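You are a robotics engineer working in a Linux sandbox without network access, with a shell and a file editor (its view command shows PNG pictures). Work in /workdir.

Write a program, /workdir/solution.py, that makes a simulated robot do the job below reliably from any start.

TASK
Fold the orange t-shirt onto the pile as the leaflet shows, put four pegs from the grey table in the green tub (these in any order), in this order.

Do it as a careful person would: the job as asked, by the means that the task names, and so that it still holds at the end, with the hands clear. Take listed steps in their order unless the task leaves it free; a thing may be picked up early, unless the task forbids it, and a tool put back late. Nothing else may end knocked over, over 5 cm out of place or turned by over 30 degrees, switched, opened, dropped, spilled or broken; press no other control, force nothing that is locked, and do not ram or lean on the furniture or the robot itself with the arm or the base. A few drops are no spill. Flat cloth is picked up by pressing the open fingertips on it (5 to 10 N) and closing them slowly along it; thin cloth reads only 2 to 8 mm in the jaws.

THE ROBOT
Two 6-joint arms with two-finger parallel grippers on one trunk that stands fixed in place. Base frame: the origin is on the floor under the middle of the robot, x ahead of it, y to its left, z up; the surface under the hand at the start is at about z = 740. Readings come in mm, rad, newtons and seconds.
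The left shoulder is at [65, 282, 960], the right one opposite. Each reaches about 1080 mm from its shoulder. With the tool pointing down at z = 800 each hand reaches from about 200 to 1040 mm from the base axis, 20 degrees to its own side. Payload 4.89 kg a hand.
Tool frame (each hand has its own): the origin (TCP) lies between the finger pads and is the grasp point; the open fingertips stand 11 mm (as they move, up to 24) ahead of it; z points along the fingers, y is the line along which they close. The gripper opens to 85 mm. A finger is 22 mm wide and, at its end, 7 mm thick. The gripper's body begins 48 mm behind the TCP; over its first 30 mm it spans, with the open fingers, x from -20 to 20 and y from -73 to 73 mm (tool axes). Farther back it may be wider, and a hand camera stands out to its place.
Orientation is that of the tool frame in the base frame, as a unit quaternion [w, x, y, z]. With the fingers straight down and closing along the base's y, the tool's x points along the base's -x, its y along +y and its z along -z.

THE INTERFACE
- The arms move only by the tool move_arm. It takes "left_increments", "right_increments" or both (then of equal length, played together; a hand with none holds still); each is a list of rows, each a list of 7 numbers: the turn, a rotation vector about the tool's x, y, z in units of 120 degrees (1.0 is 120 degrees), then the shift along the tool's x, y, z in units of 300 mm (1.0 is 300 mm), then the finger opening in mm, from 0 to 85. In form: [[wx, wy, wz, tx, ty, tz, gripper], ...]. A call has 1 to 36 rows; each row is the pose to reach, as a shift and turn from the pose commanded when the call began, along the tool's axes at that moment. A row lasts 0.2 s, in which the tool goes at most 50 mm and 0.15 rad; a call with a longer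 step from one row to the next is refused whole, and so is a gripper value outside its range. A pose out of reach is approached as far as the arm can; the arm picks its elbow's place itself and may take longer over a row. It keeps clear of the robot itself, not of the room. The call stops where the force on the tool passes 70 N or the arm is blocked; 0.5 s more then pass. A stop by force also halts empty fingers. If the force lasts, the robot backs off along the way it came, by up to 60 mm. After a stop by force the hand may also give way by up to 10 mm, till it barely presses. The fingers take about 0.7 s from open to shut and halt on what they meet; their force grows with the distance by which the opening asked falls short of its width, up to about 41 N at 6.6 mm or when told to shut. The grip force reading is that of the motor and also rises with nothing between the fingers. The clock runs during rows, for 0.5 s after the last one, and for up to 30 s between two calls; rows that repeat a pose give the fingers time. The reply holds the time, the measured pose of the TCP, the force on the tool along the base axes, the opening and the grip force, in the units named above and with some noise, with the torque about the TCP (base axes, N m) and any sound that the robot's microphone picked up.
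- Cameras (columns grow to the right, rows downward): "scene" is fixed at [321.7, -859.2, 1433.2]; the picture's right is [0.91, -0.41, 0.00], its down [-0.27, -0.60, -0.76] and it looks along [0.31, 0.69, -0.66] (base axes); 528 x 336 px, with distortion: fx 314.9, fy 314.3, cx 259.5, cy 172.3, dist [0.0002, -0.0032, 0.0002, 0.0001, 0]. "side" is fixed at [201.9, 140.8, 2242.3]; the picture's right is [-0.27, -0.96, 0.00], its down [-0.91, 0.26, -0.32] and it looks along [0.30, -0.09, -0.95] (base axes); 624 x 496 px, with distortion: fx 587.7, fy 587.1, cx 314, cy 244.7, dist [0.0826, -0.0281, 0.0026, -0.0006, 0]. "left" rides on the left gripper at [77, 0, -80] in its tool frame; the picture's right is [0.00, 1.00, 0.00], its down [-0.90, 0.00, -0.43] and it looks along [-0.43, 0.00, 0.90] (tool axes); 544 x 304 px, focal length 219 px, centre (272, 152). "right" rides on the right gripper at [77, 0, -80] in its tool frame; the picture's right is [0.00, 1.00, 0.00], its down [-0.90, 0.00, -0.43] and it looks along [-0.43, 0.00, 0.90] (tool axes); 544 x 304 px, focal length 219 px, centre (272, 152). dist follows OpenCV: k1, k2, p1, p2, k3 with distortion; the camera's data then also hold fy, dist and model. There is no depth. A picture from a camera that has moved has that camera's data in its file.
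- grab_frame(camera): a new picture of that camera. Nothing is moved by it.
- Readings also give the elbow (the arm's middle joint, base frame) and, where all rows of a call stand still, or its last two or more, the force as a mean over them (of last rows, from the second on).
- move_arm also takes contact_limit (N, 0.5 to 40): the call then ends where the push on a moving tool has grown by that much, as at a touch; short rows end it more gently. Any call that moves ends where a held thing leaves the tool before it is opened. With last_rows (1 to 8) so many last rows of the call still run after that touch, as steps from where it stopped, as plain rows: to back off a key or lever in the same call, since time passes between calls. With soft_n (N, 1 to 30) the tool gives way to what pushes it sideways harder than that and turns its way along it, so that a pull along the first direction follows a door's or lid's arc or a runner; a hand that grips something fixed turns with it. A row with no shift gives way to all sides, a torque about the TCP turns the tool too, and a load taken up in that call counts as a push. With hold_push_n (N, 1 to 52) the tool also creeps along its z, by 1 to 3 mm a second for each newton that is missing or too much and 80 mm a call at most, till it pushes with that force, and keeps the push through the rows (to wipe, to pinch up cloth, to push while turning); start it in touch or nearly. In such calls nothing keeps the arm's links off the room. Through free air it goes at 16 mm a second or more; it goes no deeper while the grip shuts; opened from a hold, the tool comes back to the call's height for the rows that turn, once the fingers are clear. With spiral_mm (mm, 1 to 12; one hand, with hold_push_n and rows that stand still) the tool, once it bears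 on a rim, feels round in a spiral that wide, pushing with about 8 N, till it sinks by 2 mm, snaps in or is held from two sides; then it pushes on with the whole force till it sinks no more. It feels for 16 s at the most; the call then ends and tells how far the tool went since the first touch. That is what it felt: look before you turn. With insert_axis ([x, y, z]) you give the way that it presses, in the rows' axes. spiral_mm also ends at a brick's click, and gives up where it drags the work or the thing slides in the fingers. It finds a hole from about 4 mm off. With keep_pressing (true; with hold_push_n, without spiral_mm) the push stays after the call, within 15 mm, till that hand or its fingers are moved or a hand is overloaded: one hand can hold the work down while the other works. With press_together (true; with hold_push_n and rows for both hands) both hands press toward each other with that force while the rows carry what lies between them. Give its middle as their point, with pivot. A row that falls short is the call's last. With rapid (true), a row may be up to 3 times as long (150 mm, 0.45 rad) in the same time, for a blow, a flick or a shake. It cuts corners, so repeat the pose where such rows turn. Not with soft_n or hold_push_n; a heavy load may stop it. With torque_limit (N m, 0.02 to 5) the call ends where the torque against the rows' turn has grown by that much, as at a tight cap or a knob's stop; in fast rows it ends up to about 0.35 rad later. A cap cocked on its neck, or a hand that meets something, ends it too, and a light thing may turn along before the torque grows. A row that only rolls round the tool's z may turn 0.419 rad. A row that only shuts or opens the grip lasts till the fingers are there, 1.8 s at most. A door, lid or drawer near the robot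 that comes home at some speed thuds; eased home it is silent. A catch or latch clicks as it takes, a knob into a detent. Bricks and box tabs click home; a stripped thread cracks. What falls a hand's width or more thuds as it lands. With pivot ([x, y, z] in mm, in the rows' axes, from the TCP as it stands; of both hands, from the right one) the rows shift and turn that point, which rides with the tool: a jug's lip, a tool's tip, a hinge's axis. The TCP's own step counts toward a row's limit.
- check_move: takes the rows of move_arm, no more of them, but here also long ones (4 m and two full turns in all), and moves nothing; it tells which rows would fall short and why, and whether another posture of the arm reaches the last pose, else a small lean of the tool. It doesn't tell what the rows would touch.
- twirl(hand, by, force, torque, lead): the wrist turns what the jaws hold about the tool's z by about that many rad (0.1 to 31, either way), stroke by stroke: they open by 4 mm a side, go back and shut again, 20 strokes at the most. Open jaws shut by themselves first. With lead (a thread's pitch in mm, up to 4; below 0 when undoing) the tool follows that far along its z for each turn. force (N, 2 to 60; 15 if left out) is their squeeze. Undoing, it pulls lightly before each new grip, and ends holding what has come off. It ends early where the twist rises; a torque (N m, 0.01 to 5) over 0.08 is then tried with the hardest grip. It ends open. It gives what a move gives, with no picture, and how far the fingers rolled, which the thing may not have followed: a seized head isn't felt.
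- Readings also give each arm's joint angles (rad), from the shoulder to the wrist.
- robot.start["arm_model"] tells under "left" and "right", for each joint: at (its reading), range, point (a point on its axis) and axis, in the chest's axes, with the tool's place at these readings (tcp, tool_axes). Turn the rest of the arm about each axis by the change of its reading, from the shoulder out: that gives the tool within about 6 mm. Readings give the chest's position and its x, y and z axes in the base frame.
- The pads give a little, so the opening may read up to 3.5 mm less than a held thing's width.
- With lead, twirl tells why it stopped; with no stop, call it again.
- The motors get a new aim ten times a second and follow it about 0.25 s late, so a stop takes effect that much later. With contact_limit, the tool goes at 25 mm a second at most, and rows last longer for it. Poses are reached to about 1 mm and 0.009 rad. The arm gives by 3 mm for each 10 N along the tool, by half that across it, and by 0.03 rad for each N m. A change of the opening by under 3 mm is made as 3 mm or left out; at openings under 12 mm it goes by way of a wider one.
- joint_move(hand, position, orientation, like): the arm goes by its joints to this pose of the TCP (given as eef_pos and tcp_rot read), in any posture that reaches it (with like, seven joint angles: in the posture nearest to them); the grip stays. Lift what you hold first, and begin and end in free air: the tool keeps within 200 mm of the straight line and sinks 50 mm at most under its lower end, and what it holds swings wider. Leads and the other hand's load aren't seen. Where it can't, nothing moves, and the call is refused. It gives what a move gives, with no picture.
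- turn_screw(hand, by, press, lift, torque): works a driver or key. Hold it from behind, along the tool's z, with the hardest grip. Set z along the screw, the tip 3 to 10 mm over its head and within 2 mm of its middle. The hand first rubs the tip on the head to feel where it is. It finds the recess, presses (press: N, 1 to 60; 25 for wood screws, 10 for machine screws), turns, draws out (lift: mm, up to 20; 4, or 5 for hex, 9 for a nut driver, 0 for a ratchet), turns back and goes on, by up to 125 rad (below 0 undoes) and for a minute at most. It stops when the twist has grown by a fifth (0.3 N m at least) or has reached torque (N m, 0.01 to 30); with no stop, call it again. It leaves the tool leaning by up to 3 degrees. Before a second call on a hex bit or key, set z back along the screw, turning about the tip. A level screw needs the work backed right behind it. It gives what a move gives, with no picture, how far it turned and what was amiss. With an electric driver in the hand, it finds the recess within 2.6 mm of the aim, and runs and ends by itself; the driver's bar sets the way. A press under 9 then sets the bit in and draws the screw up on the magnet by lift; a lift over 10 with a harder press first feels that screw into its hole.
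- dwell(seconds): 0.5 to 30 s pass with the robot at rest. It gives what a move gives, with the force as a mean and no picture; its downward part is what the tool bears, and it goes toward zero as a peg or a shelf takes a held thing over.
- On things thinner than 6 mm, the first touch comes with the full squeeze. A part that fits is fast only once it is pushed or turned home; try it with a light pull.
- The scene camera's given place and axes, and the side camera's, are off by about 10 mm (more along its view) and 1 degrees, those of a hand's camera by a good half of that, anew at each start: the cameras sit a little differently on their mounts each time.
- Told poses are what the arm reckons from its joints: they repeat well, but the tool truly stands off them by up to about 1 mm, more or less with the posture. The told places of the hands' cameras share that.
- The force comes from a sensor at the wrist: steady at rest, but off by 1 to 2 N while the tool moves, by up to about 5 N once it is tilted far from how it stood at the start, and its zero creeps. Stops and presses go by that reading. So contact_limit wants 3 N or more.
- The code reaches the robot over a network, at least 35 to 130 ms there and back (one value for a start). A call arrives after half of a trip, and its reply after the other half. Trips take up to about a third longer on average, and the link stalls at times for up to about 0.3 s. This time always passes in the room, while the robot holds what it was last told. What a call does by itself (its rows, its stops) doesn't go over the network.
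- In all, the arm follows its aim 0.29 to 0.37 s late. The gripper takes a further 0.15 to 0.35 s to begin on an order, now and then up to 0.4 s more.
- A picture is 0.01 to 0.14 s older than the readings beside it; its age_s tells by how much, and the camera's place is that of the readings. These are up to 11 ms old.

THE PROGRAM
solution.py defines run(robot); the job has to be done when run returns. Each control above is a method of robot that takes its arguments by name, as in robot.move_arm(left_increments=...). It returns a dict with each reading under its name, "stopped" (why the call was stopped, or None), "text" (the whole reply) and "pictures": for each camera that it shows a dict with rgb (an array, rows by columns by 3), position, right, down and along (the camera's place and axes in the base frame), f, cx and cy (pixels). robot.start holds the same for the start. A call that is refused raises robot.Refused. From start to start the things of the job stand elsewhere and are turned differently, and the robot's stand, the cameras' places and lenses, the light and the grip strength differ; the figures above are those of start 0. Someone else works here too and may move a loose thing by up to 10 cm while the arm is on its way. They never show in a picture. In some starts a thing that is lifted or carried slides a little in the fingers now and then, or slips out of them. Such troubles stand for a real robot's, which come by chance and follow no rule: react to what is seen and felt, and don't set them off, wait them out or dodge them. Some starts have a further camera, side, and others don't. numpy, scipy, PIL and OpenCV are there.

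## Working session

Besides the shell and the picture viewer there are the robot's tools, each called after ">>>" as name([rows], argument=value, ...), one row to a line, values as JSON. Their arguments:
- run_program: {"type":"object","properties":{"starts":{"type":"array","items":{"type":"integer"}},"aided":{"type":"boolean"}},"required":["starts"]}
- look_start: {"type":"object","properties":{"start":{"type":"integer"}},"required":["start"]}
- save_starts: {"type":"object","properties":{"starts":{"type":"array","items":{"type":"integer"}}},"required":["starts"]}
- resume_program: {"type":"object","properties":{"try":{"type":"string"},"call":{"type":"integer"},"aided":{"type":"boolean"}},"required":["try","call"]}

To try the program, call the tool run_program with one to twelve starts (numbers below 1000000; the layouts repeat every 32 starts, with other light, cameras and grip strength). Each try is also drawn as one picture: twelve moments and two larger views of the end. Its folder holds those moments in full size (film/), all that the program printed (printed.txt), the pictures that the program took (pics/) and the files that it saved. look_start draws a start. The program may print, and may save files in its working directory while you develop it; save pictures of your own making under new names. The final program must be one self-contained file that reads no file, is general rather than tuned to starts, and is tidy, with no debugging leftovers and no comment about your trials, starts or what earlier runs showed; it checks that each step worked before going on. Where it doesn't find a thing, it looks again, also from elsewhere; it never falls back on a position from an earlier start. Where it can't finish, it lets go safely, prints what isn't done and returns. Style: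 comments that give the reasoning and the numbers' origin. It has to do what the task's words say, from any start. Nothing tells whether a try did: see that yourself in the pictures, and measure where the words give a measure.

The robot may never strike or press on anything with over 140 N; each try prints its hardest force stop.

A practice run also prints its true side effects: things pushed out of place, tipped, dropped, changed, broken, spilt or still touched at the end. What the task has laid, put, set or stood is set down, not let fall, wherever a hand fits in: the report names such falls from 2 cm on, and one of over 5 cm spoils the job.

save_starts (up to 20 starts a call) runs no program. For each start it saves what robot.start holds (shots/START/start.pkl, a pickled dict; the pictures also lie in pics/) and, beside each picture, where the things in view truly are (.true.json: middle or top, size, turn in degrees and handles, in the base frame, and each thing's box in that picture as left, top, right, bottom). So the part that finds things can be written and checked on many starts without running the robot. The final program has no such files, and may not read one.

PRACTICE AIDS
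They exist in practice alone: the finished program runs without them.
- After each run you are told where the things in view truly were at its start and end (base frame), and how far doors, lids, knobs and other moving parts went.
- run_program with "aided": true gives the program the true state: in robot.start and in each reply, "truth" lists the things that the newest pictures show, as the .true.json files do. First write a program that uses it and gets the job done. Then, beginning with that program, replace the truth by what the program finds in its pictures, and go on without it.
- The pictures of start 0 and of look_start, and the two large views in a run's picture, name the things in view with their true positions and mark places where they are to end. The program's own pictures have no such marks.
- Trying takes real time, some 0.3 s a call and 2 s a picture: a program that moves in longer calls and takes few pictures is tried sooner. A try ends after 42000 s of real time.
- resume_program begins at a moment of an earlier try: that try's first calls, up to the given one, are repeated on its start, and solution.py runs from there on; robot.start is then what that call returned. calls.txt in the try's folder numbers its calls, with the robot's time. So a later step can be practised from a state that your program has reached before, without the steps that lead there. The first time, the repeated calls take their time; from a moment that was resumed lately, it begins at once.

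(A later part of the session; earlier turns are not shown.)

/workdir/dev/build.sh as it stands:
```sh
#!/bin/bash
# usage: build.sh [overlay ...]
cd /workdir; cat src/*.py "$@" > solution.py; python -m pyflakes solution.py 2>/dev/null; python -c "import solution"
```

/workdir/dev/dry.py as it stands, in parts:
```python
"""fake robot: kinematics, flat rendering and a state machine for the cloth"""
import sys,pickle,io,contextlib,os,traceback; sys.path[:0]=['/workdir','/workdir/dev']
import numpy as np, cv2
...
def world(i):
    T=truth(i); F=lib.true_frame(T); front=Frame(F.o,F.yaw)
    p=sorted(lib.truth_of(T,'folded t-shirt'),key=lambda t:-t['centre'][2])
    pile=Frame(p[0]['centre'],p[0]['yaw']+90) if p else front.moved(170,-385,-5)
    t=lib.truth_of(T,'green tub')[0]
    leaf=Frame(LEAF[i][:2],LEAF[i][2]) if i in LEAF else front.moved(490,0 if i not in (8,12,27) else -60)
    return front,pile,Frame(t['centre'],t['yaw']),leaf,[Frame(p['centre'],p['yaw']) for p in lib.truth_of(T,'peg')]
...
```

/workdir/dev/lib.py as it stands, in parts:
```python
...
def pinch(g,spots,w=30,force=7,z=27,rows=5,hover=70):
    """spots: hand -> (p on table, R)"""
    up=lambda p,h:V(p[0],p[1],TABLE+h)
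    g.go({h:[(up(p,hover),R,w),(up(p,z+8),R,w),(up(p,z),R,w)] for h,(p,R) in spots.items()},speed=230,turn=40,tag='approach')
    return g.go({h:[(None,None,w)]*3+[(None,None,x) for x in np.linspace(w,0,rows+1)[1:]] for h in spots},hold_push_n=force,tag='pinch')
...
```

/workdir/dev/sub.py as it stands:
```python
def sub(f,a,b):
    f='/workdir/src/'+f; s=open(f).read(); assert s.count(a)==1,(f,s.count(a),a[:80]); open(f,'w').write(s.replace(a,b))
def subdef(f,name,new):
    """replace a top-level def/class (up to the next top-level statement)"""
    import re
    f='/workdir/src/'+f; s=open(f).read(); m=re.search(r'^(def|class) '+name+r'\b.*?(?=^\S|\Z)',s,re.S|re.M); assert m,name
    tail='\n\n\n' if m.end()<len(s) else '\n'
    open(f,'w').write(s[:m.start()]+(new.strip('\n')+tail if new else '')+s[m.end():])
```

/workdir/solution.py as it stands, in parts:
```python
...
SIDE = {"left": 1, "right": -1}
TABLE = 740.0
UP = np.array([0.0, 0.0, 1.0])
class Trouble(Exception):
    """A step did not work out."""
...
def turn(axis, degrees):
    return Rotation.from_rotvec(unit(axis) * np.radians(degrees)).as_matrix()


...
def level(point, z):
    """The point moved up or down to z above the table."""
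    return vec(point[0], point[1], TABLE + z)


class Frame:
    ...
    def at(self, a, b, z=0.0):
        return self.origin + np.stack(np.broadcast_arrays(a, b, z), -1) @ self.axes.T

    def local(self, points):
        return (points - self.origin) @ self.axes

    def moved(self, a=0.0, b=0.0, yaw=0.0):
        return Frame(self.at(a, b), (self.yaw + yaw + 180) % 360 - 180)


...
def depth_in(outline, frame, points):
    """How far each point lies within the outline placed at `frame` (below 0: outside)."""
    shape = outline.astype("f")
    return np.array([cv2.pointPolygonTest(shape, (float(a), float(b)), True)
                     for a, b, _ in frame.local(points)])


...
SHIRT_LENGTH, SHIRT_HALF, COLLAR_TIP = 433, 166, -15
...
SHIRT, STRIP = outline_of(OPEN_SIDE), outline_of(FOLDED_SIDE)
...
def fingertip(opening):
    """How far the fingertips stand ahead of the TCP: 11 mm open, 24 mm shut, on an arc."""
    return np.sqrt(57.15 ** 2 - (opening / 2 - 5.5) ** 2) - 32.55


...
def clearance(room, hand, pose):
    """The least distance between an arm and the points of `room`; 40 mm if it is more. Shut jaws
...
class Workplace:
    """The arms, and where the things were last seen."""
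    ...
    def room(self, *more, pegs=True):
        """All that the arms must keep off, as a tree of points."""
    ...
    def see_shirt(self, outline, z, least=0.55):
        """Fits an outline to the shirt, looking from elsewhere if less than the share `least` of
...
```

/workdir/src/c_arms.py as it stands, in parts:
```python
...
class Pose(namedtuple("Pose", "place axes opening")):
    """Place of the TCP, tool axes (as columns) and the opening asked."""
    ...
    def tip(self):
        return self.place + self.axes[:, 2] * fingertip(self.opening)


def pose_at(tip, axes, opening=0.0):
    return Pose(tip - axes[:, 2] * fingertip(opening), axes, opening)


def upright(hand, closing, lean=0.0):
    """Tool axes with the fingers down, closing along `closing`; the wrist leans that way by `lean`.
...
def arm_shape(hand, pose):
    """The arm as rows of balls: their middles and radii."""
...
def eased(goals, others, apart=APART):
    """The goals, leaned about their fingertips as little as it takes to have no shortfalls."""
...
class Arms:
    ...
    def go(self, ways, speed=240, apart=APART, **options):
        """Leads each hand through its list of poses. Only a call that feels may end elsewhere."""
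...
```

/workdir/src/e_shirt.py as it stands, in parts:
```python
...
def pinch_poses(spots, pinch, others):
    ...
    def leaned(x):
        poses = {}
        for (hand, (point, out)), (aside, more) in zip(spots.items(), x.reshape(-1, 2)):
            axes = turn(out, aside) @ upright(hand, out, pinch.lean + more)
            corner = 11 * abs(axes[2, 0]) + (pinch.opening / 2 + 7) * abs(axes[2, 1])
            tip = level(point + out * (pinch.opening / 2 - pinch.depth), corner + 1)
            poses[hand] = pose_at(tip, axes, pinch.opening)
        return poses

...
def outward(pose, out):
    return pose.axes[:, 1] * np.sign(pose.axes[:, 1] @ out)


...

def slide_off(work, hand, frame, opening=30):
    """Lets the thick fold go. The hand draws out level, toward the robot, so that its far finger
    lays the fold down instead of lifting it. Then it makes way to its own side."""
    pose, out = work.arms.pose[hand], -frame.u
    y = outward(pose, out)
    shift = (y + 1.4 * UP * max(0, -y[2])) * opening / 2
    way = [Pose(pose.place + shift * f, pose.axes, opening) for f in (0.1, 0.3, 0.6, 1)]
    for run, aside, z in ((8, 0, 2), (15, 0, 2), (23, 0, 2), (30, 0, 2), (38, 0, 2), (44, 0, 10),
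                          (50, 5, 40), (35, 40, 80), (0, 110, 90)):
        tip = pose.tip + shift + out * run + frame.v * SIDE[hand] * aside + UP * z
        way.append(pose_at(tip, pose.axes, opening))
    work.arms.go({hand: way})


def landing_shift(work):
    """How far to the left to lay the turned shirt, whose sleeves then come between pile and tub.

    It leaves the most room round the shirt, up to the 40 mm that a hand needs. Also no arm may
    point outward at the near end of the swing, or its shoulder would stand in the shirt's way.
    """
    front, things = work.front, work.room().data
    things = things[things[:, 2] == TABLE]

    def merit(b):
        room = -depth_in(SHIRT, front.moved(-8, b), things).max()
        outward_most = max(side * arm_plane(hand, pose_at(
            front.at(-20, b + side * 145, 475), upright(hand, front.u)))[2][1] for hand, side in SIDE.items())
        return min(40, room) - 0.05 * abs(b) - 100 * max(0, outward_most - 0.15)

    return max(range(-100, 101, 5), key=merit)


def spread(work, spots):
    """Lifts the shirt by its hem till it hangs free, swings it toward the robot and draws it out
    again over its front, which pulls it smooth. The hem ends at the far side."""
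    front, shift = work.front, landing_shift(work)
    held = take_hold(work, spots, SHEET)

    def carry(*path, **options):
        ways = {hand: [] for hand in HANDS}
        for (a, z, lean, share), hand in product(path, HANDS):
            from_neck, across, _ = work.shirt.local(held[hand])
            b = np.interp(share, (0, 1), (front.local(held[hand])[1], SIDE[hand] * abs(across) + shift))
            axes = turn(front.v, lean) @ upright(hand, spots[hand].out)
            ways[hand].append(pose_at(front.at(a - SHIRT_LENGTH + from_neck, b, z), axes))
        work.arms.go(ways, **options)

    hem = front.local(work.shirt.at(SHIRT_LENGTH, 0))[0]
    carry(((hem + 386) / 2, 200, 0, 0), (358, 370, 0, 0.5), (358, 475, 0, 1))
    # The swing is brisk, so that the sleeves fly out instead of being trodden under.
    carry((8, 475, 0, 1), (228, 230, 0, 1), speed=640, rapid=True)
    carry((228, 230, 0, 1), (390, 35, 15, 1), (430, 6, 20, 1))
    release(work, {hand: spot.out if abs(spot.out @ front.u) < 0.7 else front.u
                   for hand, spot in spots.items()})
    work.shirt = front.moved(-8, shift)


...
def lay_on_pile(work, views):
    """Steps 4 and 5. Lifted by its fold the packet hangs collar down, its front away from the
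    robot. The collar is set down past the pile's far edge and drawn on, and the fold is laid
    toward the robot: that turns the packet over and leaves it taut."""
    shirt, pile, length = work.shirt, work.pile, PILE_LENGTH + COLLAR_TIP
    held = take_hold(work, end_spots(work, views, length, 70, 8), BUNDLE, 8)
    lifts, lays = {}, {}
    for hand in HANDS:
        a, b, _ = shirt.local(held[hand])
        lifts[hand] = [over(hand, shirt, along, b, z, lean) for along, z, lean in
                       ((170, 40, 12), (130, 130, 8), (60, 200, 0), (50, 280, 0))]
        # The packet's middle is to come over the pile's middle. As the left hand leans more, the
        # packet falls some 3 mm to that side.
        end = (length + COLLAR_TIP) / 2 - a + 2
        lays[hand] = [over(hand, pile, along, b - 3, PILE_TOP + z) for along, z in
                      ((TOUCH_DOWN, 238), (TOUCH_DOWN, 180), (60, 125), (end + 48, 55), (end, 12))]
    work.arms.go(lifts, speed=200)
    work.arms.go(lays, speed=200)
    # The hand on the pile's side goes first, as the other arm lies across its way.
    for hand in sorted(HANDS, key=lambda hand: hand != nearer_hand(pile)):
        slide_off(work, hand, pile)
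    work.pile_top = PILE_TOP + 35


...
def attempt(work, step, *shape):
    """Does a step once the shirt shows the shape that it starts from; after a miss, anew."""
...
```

>>> resume_program(try="016_start15", call=82, aided=true)

```text
start 15: the program ran to its end; ended at 142 s after 11 calls; force stops 0; side effects: none; picture: runs/019_start15/film.png
truly, at the start (base frame, mm): orange t-shirt middle [687.0, -8.0, 742.0], its own corners (two of the hem, then the upper outer ends) [[454.0, 156.0, 742.0], [458.0, -177.0, 742.0], [804.0, -259.0, 743.0], [799.0, 246.0, 743.0]], the middle of its top edge [890.0, -6.0, 742.0], 100% lying open; peg middle [922.0, -498.0, 748.0], turned 34.0 degrees; green tub top [506.0, 473.0, 743.0], turned -96.0 degrees; peg middle [820.0, -415.0, 748.0], turned -21.0 degrees; peg middle [895.0, 439.0, 748.0], turned 16.0 degrees; peg middle [1021.0, 286.0, 748.0], turned -158.0 degrees; folded t-shirt middle [553.0, -340.0, 771.0], turned -88.0 degrees; folded t-shirt middle [553.0, -348.0, 750.0], turned -91.0 degrees; green tub middle [506.0, 473.0, 767.0], turned -96.0 degrees
truly, at the end (base frame, mm): orange t-shirt middle [546.0, -350.0, 792.0], its own corners (two of the hem, then the upper outer ends) [[635.0, -280.0, 783.0], [630.0, -405.0, 785.0], [590.0, -299.0, 790.0], [591.0, -388.0, 801.0]], the middle of its top edge [667.0, -348.0, 783.0], 31% lying open; peg middle [922.0, -498.0, 748.0], turned 34.0 degrees; peg middle [820.0, -415.0, 748.0], turned -21.0 degrees; peg middle [895.0, 439.0, 748.0], turned 16.0 degrees; peg middle [1021.0, 286.0, 748.0], turned -158.0 degrees; folded t-shirt middle [553.0, -340.0, 771.0], turned -88.0 degrees; folded t-shirt middle [552.0, -348.0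, 750.0], turned -91.0 degrees
start {'l': ([-81, 65, 53], 7.6, [3, 0, 6]), 'r': ([-85, -75, 53], 7.6, [3, 1, 5])} ([[105, -105], [109, 82], [-84, 87], [-87, -99]], 814.0)
step0 {'l': ([-141, 65, 78], 30.2, [1, -1, 0]), 'r': ([-145, -75, 78], 29.9, [0, 0, 0])} ([[99, -108], [106, 80], [-105, 88], [-108, -98]], 811.0)
step1 {'l': ([-104, 65, 153], 30.2, [0, 0, 1]), 'r': ([-108, -75, 153], 29.9, [0, 0, 0])} ([[99, -108], [106, 80], [-105, 88], [-108, -98]], 811.0)
```

```bash
cd /workdir; python - <<'E'
import cv2,glob,numpy as np,sys
rows=[]
for d in sorted(glob.glob('runs/*'))[-2:]:
    f=lambda k:sorted(glob.glob(d+f'/pics/*{k}.png'))[-1]
    rows.append(np.hstack([cv2.resize(cv2.imread(f('right'))[70:290,60:330],None,fx=2,fy=2),cv2.resize(cv2.imread(f('left'))[70:290,200:470],None,fx=2,fy=2)]))
cv2.imwrite('/tmp/a.png',np.vstack(rows))
E
```

```text
(no output)
```

View /tmp/a.png

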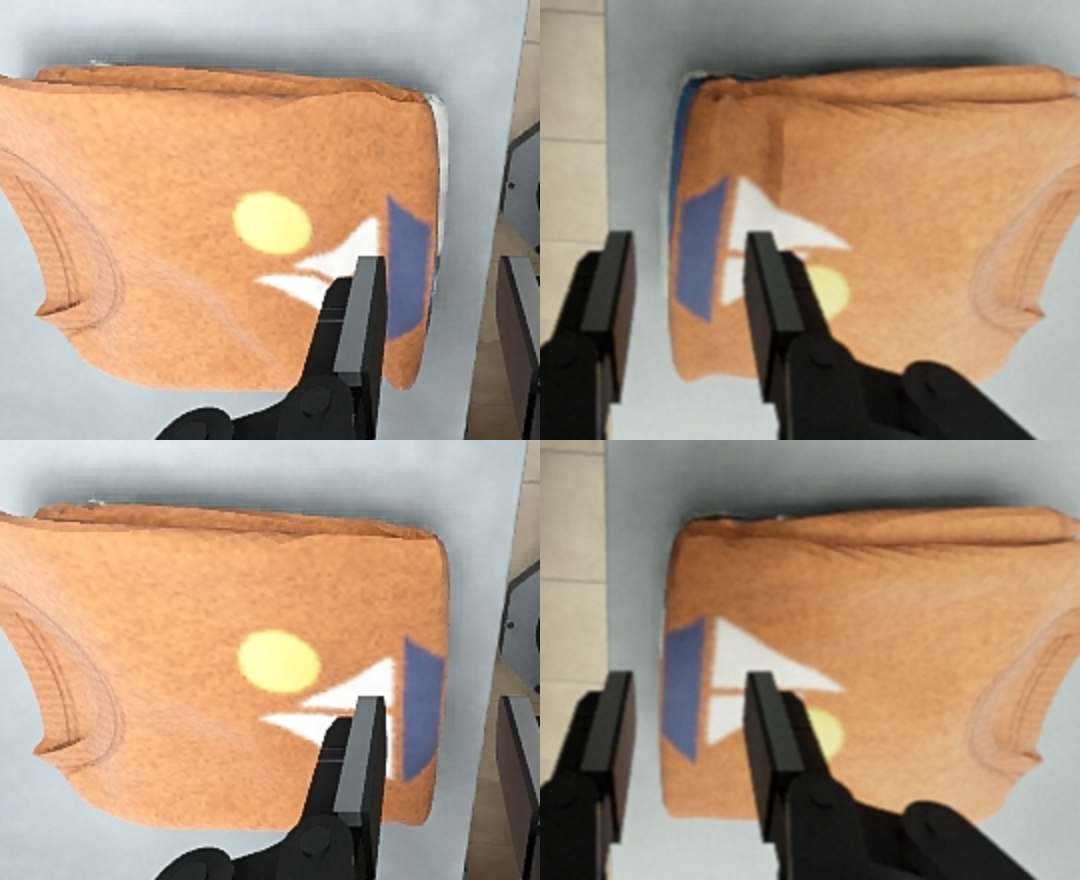

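```bash
cd /workdir; cat > /tmp/ed.py <<'E'
import sys; sys.path.insert(0,'/workdir/dev')
from sub import *
subdef('e_shirt.py','slide_off','''
def stroke_off(work, hand, frame, opening=30):
    """Lets the thick fold go. The hand first rises out of it, as a finger that is drawn along
    while it presses can snag. Then it strokes out the dent at the height of the packet's top,
    toward the robot, and makes way to its own side."""
    pose, out = work.arms.pose[hand], -frame.u
    y = outward(pose, out)
    shift = (y + 1.4 * UP * max(0, -y[2])) * opening / 2
    way = [Pose(pose.place + shift * f, pose.axes, opening) for f in (0.1, 0.3, 0.6, 1)]
    for run, aside, z in ((0, 0, 8), (0, 0, 18), (0, 0, 25), (0, 0, 12), (8, 0, 10), (16, 0, 10),
                          (24, 0, 10), (32, 0, 10), (40, 0, 12), (45, 0, 25), (45, 5, 50),
                          (35, 40, 80), (0, 110, 90)):
        tip = pose.tip + shift + out * run + frame.v * SIDE[hand] * aside + UP * z
        way.append(pose_at(tip, pose.axes, opening))
    work.arms.go({hand: way})
''')
sub('e_shirt.py','slide_off(work, hand, pile)','stroke_off(work, hand, pile)')
sub('e_shirt.py','- a + 2\n','- a - 4\n')
sub('e_shirt.py','''    work.arms.go(lifts, speed=200)
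''','''    for hand, pose in eased({hand: way[-1] for hand, way in lays.items()}, {}).items():
        lays[hand][-1] = pose._replace(place=pose.place + UP * pose.droop)
    work.arms.go(lifts, speed=200)
''')
sub('c_arms.py','''fingertip(self.opening)

''','''fingertip(self.opening)

    @property
    def droop(self):
        """How far the fingertips' lowest corner is under their middle."""
        return 11 * abs(self.axes[2, 0]) + (self.opening / 2 + 7) * abs(self.axes[2, 1])

''')
sub('e_shirt.py','''            corner = 11 * abs(axes[2, 0]) + (pinch.opening / 2 + 7) * abs(axes[2, 1])
            tip = level(point + out * (pinch.opening / 2 - pinch.depth), corner + 1)
            poses[hand] = pose_at(tip, axes, pinch.opening)
''','''            tip = level(point + out * (pinch.opening / 2 - pinch.depth), 1)
            pose = pose_at(tip, axes, pinch.opening)
            poses[hand] = pose._replace(place=pose.place + UP * pose.droop)
''')
E
python /tmp/ed.py; dev/build.sh; cat > /tmp/d.py <<'E'
import sys; sys.path[:0]=['/workdir','/workdir/dev']
from dry import *
from solution import *
def swing(land,lean=0):
    pts=land.at(*np.mgrid[-120:0:4j,-190:190:20j,100:300:5j].reshape(3,-1)); T=cKDTree(pts); out=[]
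    for hand,side in SIDE.items():
        for a,z in ((-12,475),(208,230)):
            p=eased({hand:pose_at(land.at(a,side*145,z),turn(land.u,lean)@upright(hand,land.u))},{})[hand]
            m,r=arm_shape(hand,p); k=np.arange(len(r))%13<2
            out.append(round((T.query(m[k])[0]-r[k]).min()))
    return out
for i,b,yaw,lean in ((6,-20,0,0),(1,0,0,0),(2,0,0,0),(25,0,0,0),(11,0,0,0),(11,87,0,0),(11,87,0,-25),(11,87,-8,0),(11,87,-14,0),(11,100,-14,0),(11,87,-14,-25),(11,60,-20,0)):
    front,pile,tub,leaf,pegs=world(i); land=front.moved(215,b,yaw).moved(-215)
    w=Workplace.__new__(Workplace); w.pegs=pegs; w.pile,w.tub,w.leaflet,w.pile_top,w.farthest=pile,tub,None,42,0; th=w.room().data; th=th[th[:,2]==TABLE]
    lf=leaf.at(0,np.arange(-210,211,10))
    print(i,b,yaw,lean,swing(land,lean),'room',round(-depth_in(SHIRT,land.moved(-8),th).max()),'leaf',round(-depth_in(SHIRT,land.moved(-8),lf).max()),'edge',round(front.local(land.moved(-8).at(*SHIRT.T))[:,0].min()))
E
python /tmp/d.py; grep -n "" runs/016_start11/calls.txt | sed -n '28,42p' | tr '\n' ';'
```

```text
6 -20 0 0 [167, 121, 25, 3] room 42 leaf 45 edge -23
1 0 0 0 [255, 214, 26, 31] room 57 leaf 49 edge -23
2 0 0 0 [115, 81, 111, 78] room 92 leaf 60 edge -23
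25 0 0 0 [46, 33, 212, 173] room 121 leaf 65 edge -23
11 0 0 0 [346, 291, -46, -45] room 87 leaf 50 edge -23
11 87 0 0 [253, 206, -25, -25] room 53 leaf 50 edge -23
11 87 0 -25 [225, 186, 46, 15] room 53 leaf 50 edge -23
11 87 -8 0 [216, 177, -16, -39] room 22 leaf 42 edge -28
11 87 -14 0 [198, 166, -15, -45] room 1 leaf 34 edge -29
11 100 -14 0 [185, 153, -9, -44] room -8 leaf 37 edge -29
11 87 -14 -25 [155, 138, 37, -17] room 1 leaf 34 edge -29
11 60 -20 0 [214, 182, -20, -44] room 7 leaf 13 edge -27
28:28 31.8 s move_arm;29:29 31.9 s grab_frame;30:30 32.1 s grab_frame;31:31 33.6 s move_arm;32:32 36.7 s move_arm;33:33 40.6 s move_arm;34:34 43.4 s move_arm;35:35 46.0 s move_arm;36:36 49.8 s move_arm;37:37 53.6 s move_arm;38:38 53.8 s grab_frame;39:39 53.9 s grab_frame;40:40 57.7 s move_arm;41:41 57.8 s grab_frame;42:42 58.0 s grab_frame;
```

```bash
cd /workdir; cat > /tmp/ed.py <<'E'
import sys; sys.path.insert(0,'/workdir/dev')
from sub import *
subdef('e_shirt.py','landing_shift','''
def plan_landing(work):
    """How far to the left to lay the turned shirt, and how to lean the hands sideways on the way.

    The sleeves come between pile and tub, and get up to the 40 mm of room that a hand needs. The
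    swing reaches some 120 mm past the shirt's near edge, where a shoulder may be in the way;
    leaning the hand inward turns that shoulder back.
    """
    front, things = work.front, work.room().data
    things = things[(things[:, 2] == TABLE) & (front.local(things)[:, 0] < SHIRT_LENGTH)]
    swing = np.mgrid[-120:0:4j, -190:190:20j, 100:300:5j].reshape(3, -1)
    room = {b: -depth_in(SHIRT, front.moved(-8, b), things).max() for b in range(-100, 101, 5)}

    def merit(plan):
        b, lean = plan
        way, spare = cKDTree(front.moved(0, b).at(*swing)), 5
        for hand, side in SIDE.items():
            axes = turn(front.u, lean) @ upright(hand, front.u)
            pose = pose_at(front.at(208, b + side * 145, 230), axes)
            spare = min(spare, clearance(way, hand, pose))
        return min(40, room[b]) + spare - 0.05 * abs(b) - 0.3 * abs(lean)

    return max(product(room, range(-30, 31, 10)), key=merit)
''')
sub('e_shirt.py','front, shift = work.front, landing_shift(work)','front, (shift, aside) = work.front, plan_landing(work)')
sub('e_shirt.py','''            axes = turn(front.v, lean) @ upright(hand, spots[hand].out)
''','''            axes = turn(front.v, lean) @ turn(front.u, 0 if lean else aside * share) @ upright(hand, spots[hand].out)
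''')
E
python /tmp/ed.py; dev/build.sh; cat > /tmp/d.py <<'E'
import sys; sys.path[:0]=['/workdir','/workdir/dev']
from dry import *
from solution import *
for i in range(32):
    w=Workplace.__new__(Workplace); w.front,w.pile,w.tub,w.leaflet,w.pegs=world(i); w.pile_top,w.farthest=42,0
    print(i,plan_landing(w),end='; ')
E
python /tmp/d.py; cat > dev/o_flip.py <<'E'


def fold_shirt(work):
    attempt(work, turn_face_down, SHIRT, 1.5)
    print(plan_landing(work))
    work.see_shirt(SHIRT, 1.5, 0.3)
    raise Trouble("flip only")
E
dev/build.sh dev/o_log.py dev/o_flip.py
```

```text
0 (20, 0); 1 (0, 0); 2 (0, 0); 3 (0, 0); 4 (0, 0); 5 (0, 0); 6 (-15, 0); 7 (15, 0); 8 (-35, 0); 9 (40, 0); 10 (-35, 0); 11 (80, -20); 12 (25, 0); 13 (25, 0); 14 (0, 0); 15 (65, 0); 16 (0, 0); 17 (20, 0); 18 (0, 0); 19 (5, 0); 20 (45, 0); 21 (-20, 0); 22 (-20, 0); 23 (-20, 0); 24 (10, 0); 25 (0, 0); 26 (-35, 0); 27 (5, 0); 28 (30, 0); 29 (-5, 0); 30 (-5, 0); 31 (0, 0); 
```

>>> run_program(starts=[11,43], aided=true)

```text
start 11: the program ran to its end; ended at 56 s after 41 calls; force stops 0; side effects: none; picture: runs/020_start11/film.png
truly, at the start (base frame, mm): orange t-shirt middle [471.0, -229.0, 742.0], its own corners (two of the hem, then the upper outer ends) [[231.0, -75.0, 742.0], [249.0, -408.0, 742.0], [600.0, -474.0, 743.0], [571.0, 30.0, 743.0]], the middle of its top edge [674.0, -217.0, 742.0], 100% lying open; peg middle [885.0, 85.0, 748.0], turned -156.0 degrees; green tub top [447.0, 183.0, 743.0], turned 159.0 degrees; peg middle [314.0, 230.0, 748.0], turned 101.0 degrees; peg middle [761.0, -797.0, 748.0], turned -109.0 degrees; peg middle [642.0, -804.0, 748.0], turned 70.0 degrees; folded t-shirt middle [376.0, -688.0, 771.0], turned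 -102.0 degrees; green tub middle [447.0, 183.0, 767.0], turned 159.0 degrees; leaflet middle [831.0, -287.0, 873.0], turned -81.0 degrees; folded t-shirt middle [372.0, -700.0, 750.0], turned -104.0 degrees
truly, at the end (base frame, mm): orange t-shirt middle [459.0, -167.0, 744.0], its own corners (two of the hem, then the upper outer ends) [[634.0, 25.0, 751.0], [638.0, -301.0, 753.0], [357.0, -336.0, 755.0], [304.0, 55.0, 742.0]], the middle of its top edge [265.0, -207.0, 742.0], 92% lying open; peg middle [885.0, 85.0, 748.0], turned -156.0 degrees; green tub top [447.0, 183.0, 743.0], turned 159.0 degrees; peg middle [314.0, 230.0, 748.0], turned 101.0 degrees; peg middle [761.0, -797.0, 748.0], turned -109.0 degrees; peg middle [642.0, -804.0, 748.0], turned 70.0 degrees; green tub middle [447.0, 183.0, 767.0], turned 159.0 degrees
(80, -20)
The shirt is not on the pile and the pegs are not in the tub: flip only.

start 43: the program ran to its end; ended at 56 s after 41 calls; force stops 0; side effects: none; picture: runs/020_start43/film.png
truly, at the start (base frame, mm): orange t-shirt middle [471.0, -229.0, 742.0], its own corners (two of the hem, then the upper outer ends) [[231.0, -75.0, 742.0], [249.0, -408.0, 742.0], [600.0, -474.0, 743.0], [571.0, 30.0, 743.0]], the middle of its top edge [674.0, -217.0, 742.0], 100% lying open; peg middle [885.0, 86.0, 748.0], turned -156.0 degrees; green tub top [447.0, 184.0, 743.0], turned 159.0 degrees; peg middle [314.0, 230.0, 748.0], turned 101.0 degrees; peg middle [761.0, -797.0, 748.0], turned -109.0 degrees; peg middle [642.0, -804.0, 748.0], turned 70.0 degrees; folded t-shirt middle [376.0, -688.0, 771.0], turned -102.0 degrees; folded t-shirt middle [373.0, -700.0, 750.0], turned -104.0 degrees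; green tub middle [447.0, 184.0, 767.0], turned 159.0 degrees; leaflet middle [831.0, -286.0, 873.0], turned -81.0 degrees
truly, at the end (base frame, mm): orange t-shirt middle [454.0, -169.0, 744.0], its own corners (two of the hem, then the upper outer ends) [[636.0, 21.0, 755.0], [636.0, -300.0, 753.0], [364.0, -344.0, 758.0], [297.0, 52.0, 742.0]], the middle of its top edge [260.0, -211.0, 742.0], 93% lying open; peg middle [885.0, 86.0, 748.0], turned -156.0 degrees; green tub top [447.0, 184.0, 743.0], turned 159.0 degrees; peg middle [314.0, 230.0, 748.0], turned 101.0 degrees; peg middle [761.0, -797.0, 748.0], turned -109.0 degrees; peg middle [642.0, -804.0, 748.0], turned 70.0 degrees; green tub middle [447.0, 184.0, 767.0], turned 159.0 degrees
(80, -20)
The shirt is not on the pile and the pegs are not in the tub: flip only.
```

```bash
cd /workdir; ls; wc -l src/*; cat src/a_base.py src/b_see.py
```

```text
dev
pics
runs
shots
solution.py
src
start0
  123 src/a_base.py
  226 src/b_see.py
  245 src/c_arms.py
  126 src/d_place.py
  418 src/e_shirt.py
  182 src/f_pegs.py
 1320 total
"""Fold the orange t-shirt onto the pile as the leaflet shows, then put the pegs in the tub.

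Lengths are in mm and angles in degrees. Every place is measured in pictures just before it is
used; the constants are sizes of the robot and of the things, not places.
"""
from collections import namedtuple
from copy import copy
from functools import partial
from itertools import product

import cv2
import numpy as np
from scipy.optimize import least_squares
from scipy.spatial import cKDTree
from scipy.spatial.distance import cdist
from scipy.spatial.transform import Rotation

HANDS = ("left", "right")
SIDE = {"left": 1, "right": -1}
TABLE = 740.0
UP = np.array([0.0, 0.0, 1.0])


class Trouble(Exception):
    """A step did not work out."""


class Miss(Trouble):
    """The cloth was not taken and lies as it did, so the step can be begun again."""


# ------------------------------------------------------------------------------------ geometry

def vec(*values):
    return np.array(values, float)


def unit(v):
    return v / np.linalg.norm(v)


def turn(axis, degrees):
    return Rotation.from_rotvec(unit(axis) * np.radians(degrees)).as_matrix()


def heading(v):
    return np.degrees(np.arctan2(v[1], v[0]))


def level(point, z):
    """The point moved up or down to z above the table."""
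    return vec(point[0], point[1], TABLE + z)


class Frame:
    """A place on the table with a direction: a runs along u, b to the left, z up from the top."""

    def __init__(self, origin, yaw):
        self.origin, self.yaw = level(origin, 0), yaw
        self.axes = turn(UP, yaw)
        self.u, self.v = self.axes[:, 0], self.axes[:, 1]

    def at(self, a, b, z=0.0):
        return self.origin + np.stack(np.broadcast_arrays(a, b, z), -1) @ self.axes.T

    def local(self, points):
        return (points - self.origin) @ self.axes

    def moved(self, a=0.0, b=0.0, yaw=0.0):
        return Frame(self.at(a, b), (self.yaw + yaw + 180) % 360 - 180)


def outline_of(right, left=None):
    """A counter-clockwise outline from its halves, each listed as (a, |b|) with rising a."""
    return np.array([(a, -b) for a, b in right] + (left or right)[::-1], float)


def rim_points(outline, step):
    """Points about `step` apart along an outline, and the outward normals there."""
    points, normals = [], []
    for p, q in zip(outline, np.roll(outline, -1, axis=0)):
        count = int(round(np.linalg.norm(q - p) / step))
        for k in range(count):
            points.append(p + (q - p) * (k + 0.5) / count)
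            normals.append(unit(q - p)[::-1] * (1, -1))
    return np.array(points), np.array(normals)


def depth_in(outline, frame, points):
    """How far each point lies within the outline placed at `frame` (below 0: outside)."""
    shape = outline.astype("f")
    return np.array([cv2.pointPolygonTest(shape, (float(a), float(b)), True)
                     for a, b, _ in frame.local(points)])


def block(outline, frame, height):
    """Points on the sides and the top of an upright thing with this outline."""
    rim = rim_points(outline, 8)[0]
    return np.vstack([frame.at(*rim.T, z) for z in np.linspace(0, height, int(height / 8) + 1)]
                     + [frame.at(*rim.T * share, height) for share in (0.25, 0.5, 0.75)])


# -------------------------------------------------------------------------------------- things
# Sizes as measured in pictures from above. The shirt's a runs from the back of the neck to the
# hem. After the collar come shoulder, upper sleeve, its tip, end of the cuff, armpit and hem.

SHIRT_LENGTH, SHIRT_HALF, COLLAR_TIP = 433, 166, -15
PILE_LENGTH, PILE_HALF, PILE_TOP = 229, 94.5, 42
COLLAR = [(0, 0), (-3, 30), (COLLAR_TIP, 53), (-3, 66)]
SLEEVE_TIP, CUFF_END = (92, 260), (187, 204)
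OPEN_SIDE = COLLAR + [(24, 135), (51, 190), SLEEVE_TIP, CUFF_END, (171, SHIRT_HALF),
                      (SHIRT_LENGTH, SHIRT_HALF)]
FOLDED_SIDE = COLLAR + [(8, PILE_HALF), (SHIRT_LENGTH, PILE_HALF)]
SHIRT, STRIP = outline_of(OPEN_SIDE), outline_of(FOLDED_SIDE)
PACKET = outline_of(FOLDED_SIDE[:-1] + [(PILE_LENGTH + COLLAR_TIP, PILE_HALF)])
# The others lie about their middles. The pile's a runs toward its collar, and its outline is
# that of the top shirt's rounded rim, 8 mm under the top.
PILE = outline_of([(-109, 0), (-108, 40), (-104, 76), (-90, 85), (-20, 88), (86, 88), (97, 64),
                   (106, 50), (97.5, 28), (95, 0)])
TUB, TUB_TOP = outline_of([(-85.5, 56), (-71, 70.5), (71, 70.5), (85.5, 56)]), 55
PEG, PEG_TOP = outline_of([(-53.5, 8), (53.5, 8)]), 16
# The leaflet's face leans back by 27 degrees; a row of orange drawings runs across it.
LEAFLET_HALF, LEAFLET_TOP, LEAFLET_DEPTH, LEAFLET_SLOPE, DRAWINGS = 210, 265, 193, 0.51, 165


# -------------------------------------------------------------------------------------- seeing

CAMERA = vec(77, 0, -80)
CAMERA_AXES = np.array([[0, 1, 0], [-0.903, 0, -0.43], [-0.43, 0, 0.903]]).T


def fingertip(opening):
    """How far the fingertips stand ahead of the TCP: 11 mm open, 24 mm shut, on an arc."""
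    return np.sqrt(57.15 ** 2 - (opening / 2 - 5.5) ** 2) - 32.55


class View:
    """One picture. A hand's camera comes with that hand's opening, as the fingers hide a part."""

    def __init__(self, picture, opening=None, mount=np.zeros(6)):
        self.picture, self.opening = picture, opening
        self.remount(mount)
        rgb = cv2.GaussianBlur(np.asarray(picture["rgb"], np.float32), (0, 0), 0.6) + 6
        # The grey table tells the camera's colour cast. It is the cooler half of all that is
        # greyish, since floor and screen are warmer.
        tint = rgb / rgb.mean(2, keepdims=True)
        grey = (np.abs(tint - 1).max(2) < 0.13) & (rgb.mean(2) > 70)
        table = vec(140, 140, 140)
        if grey.mean() > 0.03:
            table = np.median(rgb[grey & (tint[..., 2] >= np.median(tint[grey, 2]))], 0)
        rgb *= (table.mean() / table).astype("f")
        r, g, b = np.moveaxis(rgb / (rgb.mean(2, keepdims=True) + 10), 2, 0)
        # Each score is about 1 on its thing and about 0 on the table.
        self.score = {"orange": (r - g) / 0.47,
                      "blue": np.minimum(b - g, g - r) / 0.24,
                      "green": np.minimum(g - r, g - b) / 0.42,
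                      "wood": np.minimum((r - b) / 0.40, (g - b) / 0.22),
                      "dark": 1 - rgb.max(2) / np.float32(table.mean())}

    def remount(self, mount):
        """Corrects the told camera place by a turn vector (rad) and a shift in its own axes."""
        told = np.array([self.picture[k] for k in ("right", "down", "along")], float).T
        self.axes = told @ Rotation.from_rotvec(mount[:3]).as_matrix()
        self.place = vec(*self.picture["position"]) + told @ mount[3:]
        self.tool_axes = told @ CAMERA_AXES.T
        self.tcp = vec(*self.picture["position"]) - self.tool_axes @ CAMERA

    def pixels(self, points):
        p = self.picture
        x, y, z = np.moveaxis((points - self.place) @ self.axes, -1, 0)
        x, y = np.where(z > 1, (x, y) / np.maximum(z, 1), 9.0).clip(-2, 2)
        if p.get("dist") is not None:
            k1, k2, p1, p2, k3 = p["dist"]
            r = x * x + y * y
            x, y = (x * k + 2 * p1 * x * y + p2 * (r + 2 * x * x),
                    y * k + 2 * p2 * x * y + p1 * (r + 2 * y * y))
        return p["f"] * x + p["cx"] - 0.5, (p.get("fy") or p["f"]) * y + p["cy"] - 0.5

    def sample(self, colour, points):
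        """The colour's score at points (rows, columns, 3); NaN where the camera can't see."""
        u, v = self.pixels(points)
        value = cv2.remap(self.score[colour], u.astype("f"), v.astype("f"), cv2.INTER_LINEAR,
                          borderMode=cv2.BORDER_CONSTANT, borderValue=np.nan)
        if self.opening is not None:
            # Where the line of sight passes the level of the fingertips, the fingers (22 mm wide)
            # and their links hide what lies outside the opening; 7 mm are allowed for the mount.
            eye = (self.place - self.tcp) @ self.tool_axes
            ray = (points - self.place) @ self.tool_axes
            hit = eye + ray * ((fingertip(self.opening) - eye[2]) / np.maximum(ray[..., 2:], 1))
            value[(hit[..., 0] < 11 + 7) & (np.abs(hit[..., 1]) > self.opening / 2 - 7)] = np.nan
        return value


def seen(views, colour, points):
    """The least score among the views: what stands high is cut down to its footprint."""
    return np.fmin.reduce([view.sample(colour, points) for view in views])


def edges(views, colour, points, normals, span):
    """How far along each normal (within `span`) the colour ends; NaN where that isn't seen."""
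    steps = np.arange(-span, span + 1.0)
    value = seen(views, colour, points[:, None] + normals[:, None] * steps[:, None])
    found = np.full(len(points), np.nan)
    for i, row in enumerate(value):
        ends = np.flatnonzero((row[:-1] >= 0.5) & (row[1:] < 0.5))
        if len(ends):
            k = ends[-1]
            found[i] = steps[k] + (row[k] - 0.5) / (row[k] - row[k + 1])
    return found


def edge_offset(views, point, out, span):
    """How far along `out` the shirt's edge is from `point`, over a finger's width; else NaN."""
    points = point + np.cross(UP, out) * np.linspace(-10, 10, 9)[:, None]
    off = edges(views, "orange", points, np.tile(out, (9, 1)), span)
    return np.nanmedian(off) if np.isfinite(off).sum() >= 3 else np.nan


def patches(views, colour, z, step, least=0.5):
    """The patches of a colour at height z over all that the arms reach, largest first, each as
    the list of its grid points. Specks under 3 square cm are left out."""
    def spread(x, y, step):
        return Frame((0, 0), 0).at(np.arange(*x, step)[:, None], np.arange(*y, step), z)

    coarse = spread((150, 1250), (-1000, 1000), 5)
    coarse = coarse[seen(views, colour, coarse) > least]
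    if not len(coarse):
        return []
    grid = spread(*np.c_[coarse.min(0) - 15, coarse.max(0) + 15][:2], step)
    mask = (seen(views, colour, grid) > least).astype(np.uint8)
    found = []
    for contour in cv2.findContours(mask, cv2.RETR_EXTERNAL, cv2.CHAIN_APPROX_SIMPLE)[0]:
        if cv2.contourArea(contour) * step ** 2 > 300:
            found.append(grid[cv2.drawContours(mask * 0, [contour], -1, 1, -1) > 0])
    return sorted(found, key=len, reverse=True)


def outline_offsets(views, colour, outline, frame, z, span):
    """Rim points of the outline at `frame`, their normals, and how far off the seen edge is."""
    rim, normal = rim_points(outline, 12)
    points, normals = frame.at(*rim.T, z), normal @ frame.axes[:, :2].T
    return points, normals, edges(views, colour, points, normals, span)


def fit_outline(views, colour, outline, frame, z):
    """Moves `frame` onto the seen edges. Also gives the share of the rim that fits to 8 mm."""
    for span in (40, 20, 12):
        points, normals, off = outline_offsets(views, colour, outline, frame, z, span)
        ok = np.isfinite(off)
        if ok.sum() < 12:
            return frame, 0.0
        lever = np.cross(points - frame.origin, normals)[:, 2] * np.pi / 180
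        effect = np.c_[normals @ frame.u, normals @ frame.v, lever][ok]
        fit = least_squares(lambda x: effect @ x - off[ok], np.zeros(3), loss="soft_l1", f_scale=2)
        frame = frame.moved(*fit.x)
    return frame, np.sum(np.abs(fit.fun) < 8) / len(off)


def find_outline(views, colour, outline, z, yaws=range(-180, 180, 45)):
    """Looks for a known outline, turned every way, on the patches of about its size. Gives the
    frame that fits best and the share of the rim that fits."""
    moments = cv2.moments(outline.astype("f"))
    area, middle = moments["m00"], moments["m10"] / moments["m00"]
    found = [patch for patch in patches(views, colour, z, 3) if 0.4 < len(patch) * 9 / area < 2]
    best, least = (None, 0.0), np.inf
    for patch, yaw in product(found, yaws):
        start = Frame(patch.mean(0), yaw).moved(-middle)
        frame, share = fit_outline(views, colour, outline, start, z)
        off = outline_offsets(views, colour, outline, frame, z, 12)[2]
        misfit = np.nan_to_num(np.abs(off), nan=12).mean()
        if misfit < least:
            best, least = (frame, share), misfit
    return best


def find_pegs(view):
    """Frames of the wooden sticks of a peg's size that show whole in this view. In bright light
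    wood looks pale, so a lower score is tried as well."""
    pegs = []
    for least in (0.5, 0.3):
        for patch in patches([view], "wood", PEG_TOP / 2, 1.5, least):
            spread = np.linalg.eigh(np.cov(patch.T))[1]
            frame = Frame(patch.mean(0), heading(spread[:, -1]))
            along = frame.local(patch)[:, 0]
            length, frame = np.ptp(along), frame.moved((along.max() + along.min()) / 2)
            # Seen from aslant a peg looks larger.
            if not (92 < length < 130 and 7 < len(patch) * 1.5 ** 2 / length < 28):
                continue
            # The shirt is redder than wood, and streaks of floor have no bare table beside them.
            wood, orange = (view.sample(hue, patch[None]).mean() for hue in ("wood", "orange"))
            beside = frame.at(np.arange(-40, 41, 5), vec(-20, 20)[:, None])
            bare = (view.sample("wood", beside) < wood - 0.35) & (view.sample("dark", beside) < 0.6)
            known = any(np.linalg.norm(frame.origin - peg.origin) < 18 for peg in pegs)
            if orange < 0.6 * wood and bare.mean() > 0.65 and not known:
                pegs.append(frame)
    return pegs


def find_leaflet(views, behind):
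    """Frame at the middle of the leaflet's foot, from its five drawings beyond `behind`. Any two
    orange patches are tried as the ends of their row, which are 330 mm apart."""
    middles = []
    for view in map(copy, views):
        # What shows beside the fingers counts too, as no edge is measured here.
        view.opening = None
        middles += [patch.mean(0) for patch in patches([view], "orange", DRAWINGS, 2)
                    if behind.local(patch)[:, 0].min() > 0]

    def misfit(ends):
        row = np.linspace(*ends, 5)
        return cdist(row, middles).min(1).sum() + abs(np.linalg.norm(row[0] - row[4]) - 330)

    rows = [(p, q) for p, q in product(middles, middles) if (p - q) @ behind.v > 250]
    if not rows or min(map(misfit, rows)) > 60:
        return None
    left, right = min(rows, key=misfit)
    frame = Frame((left + right) / 2, heading(left - right) - 90)
    return frame.moved(-DRAWINGS * LEAFLET_SLOPE - 18)


def calibrate(shots, frame):
    """Finds how each hand's camera sits on its mount, from (hand, view) pairs of the spread shirt.

    The told places are off by some 5 mm and half a degree, too much for pinching an edge. The
    outline must come to lie at one place in all views, whose heights and turns differ.
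    """
    x = np.zeros(15)
    for span in (30, 12, 8):
        rays = []
        for hand, view in shots:
            points, normals, off = outline_offsets([view], "orange", SHIRT, frame, 1.5, span)
            ok = np.isfinite(off)
            sight = (points[ok] + normals[ok] * off[ok, None] - view.place) @ view.axes
            rays.append((hand, view, sight, frame.local(points[ok]), normals[ok] @ frame.axes))

        def misses(x):
            moved, out = frame.moved(*x[:3]), [x[3:] / np.tile(np.repeat([0.01, 5], 3), 2)]
            for hand, view, sight, rim, normal in rays:
                view.remount(x[3:9] if hand == "left" else x[9:])
                ray = sight @ view.axes.T
                hit = view.place + ray * (TABLE + 1.5 - view.place[2]) / ray[:, 2:]
                out.append(np.sum((moved.local(hit) - rim) * normal, 1) / 1.5)
            return np.concatenate(out)

        x = least_squares(misses, x, loss="soft_l1", x_scale="jac").x
        misses(x)
        frame, x[:3] = frame.moved(*x[:3]), 0
    return frame, {"left": x[3:9], "right": x[9:]}
```

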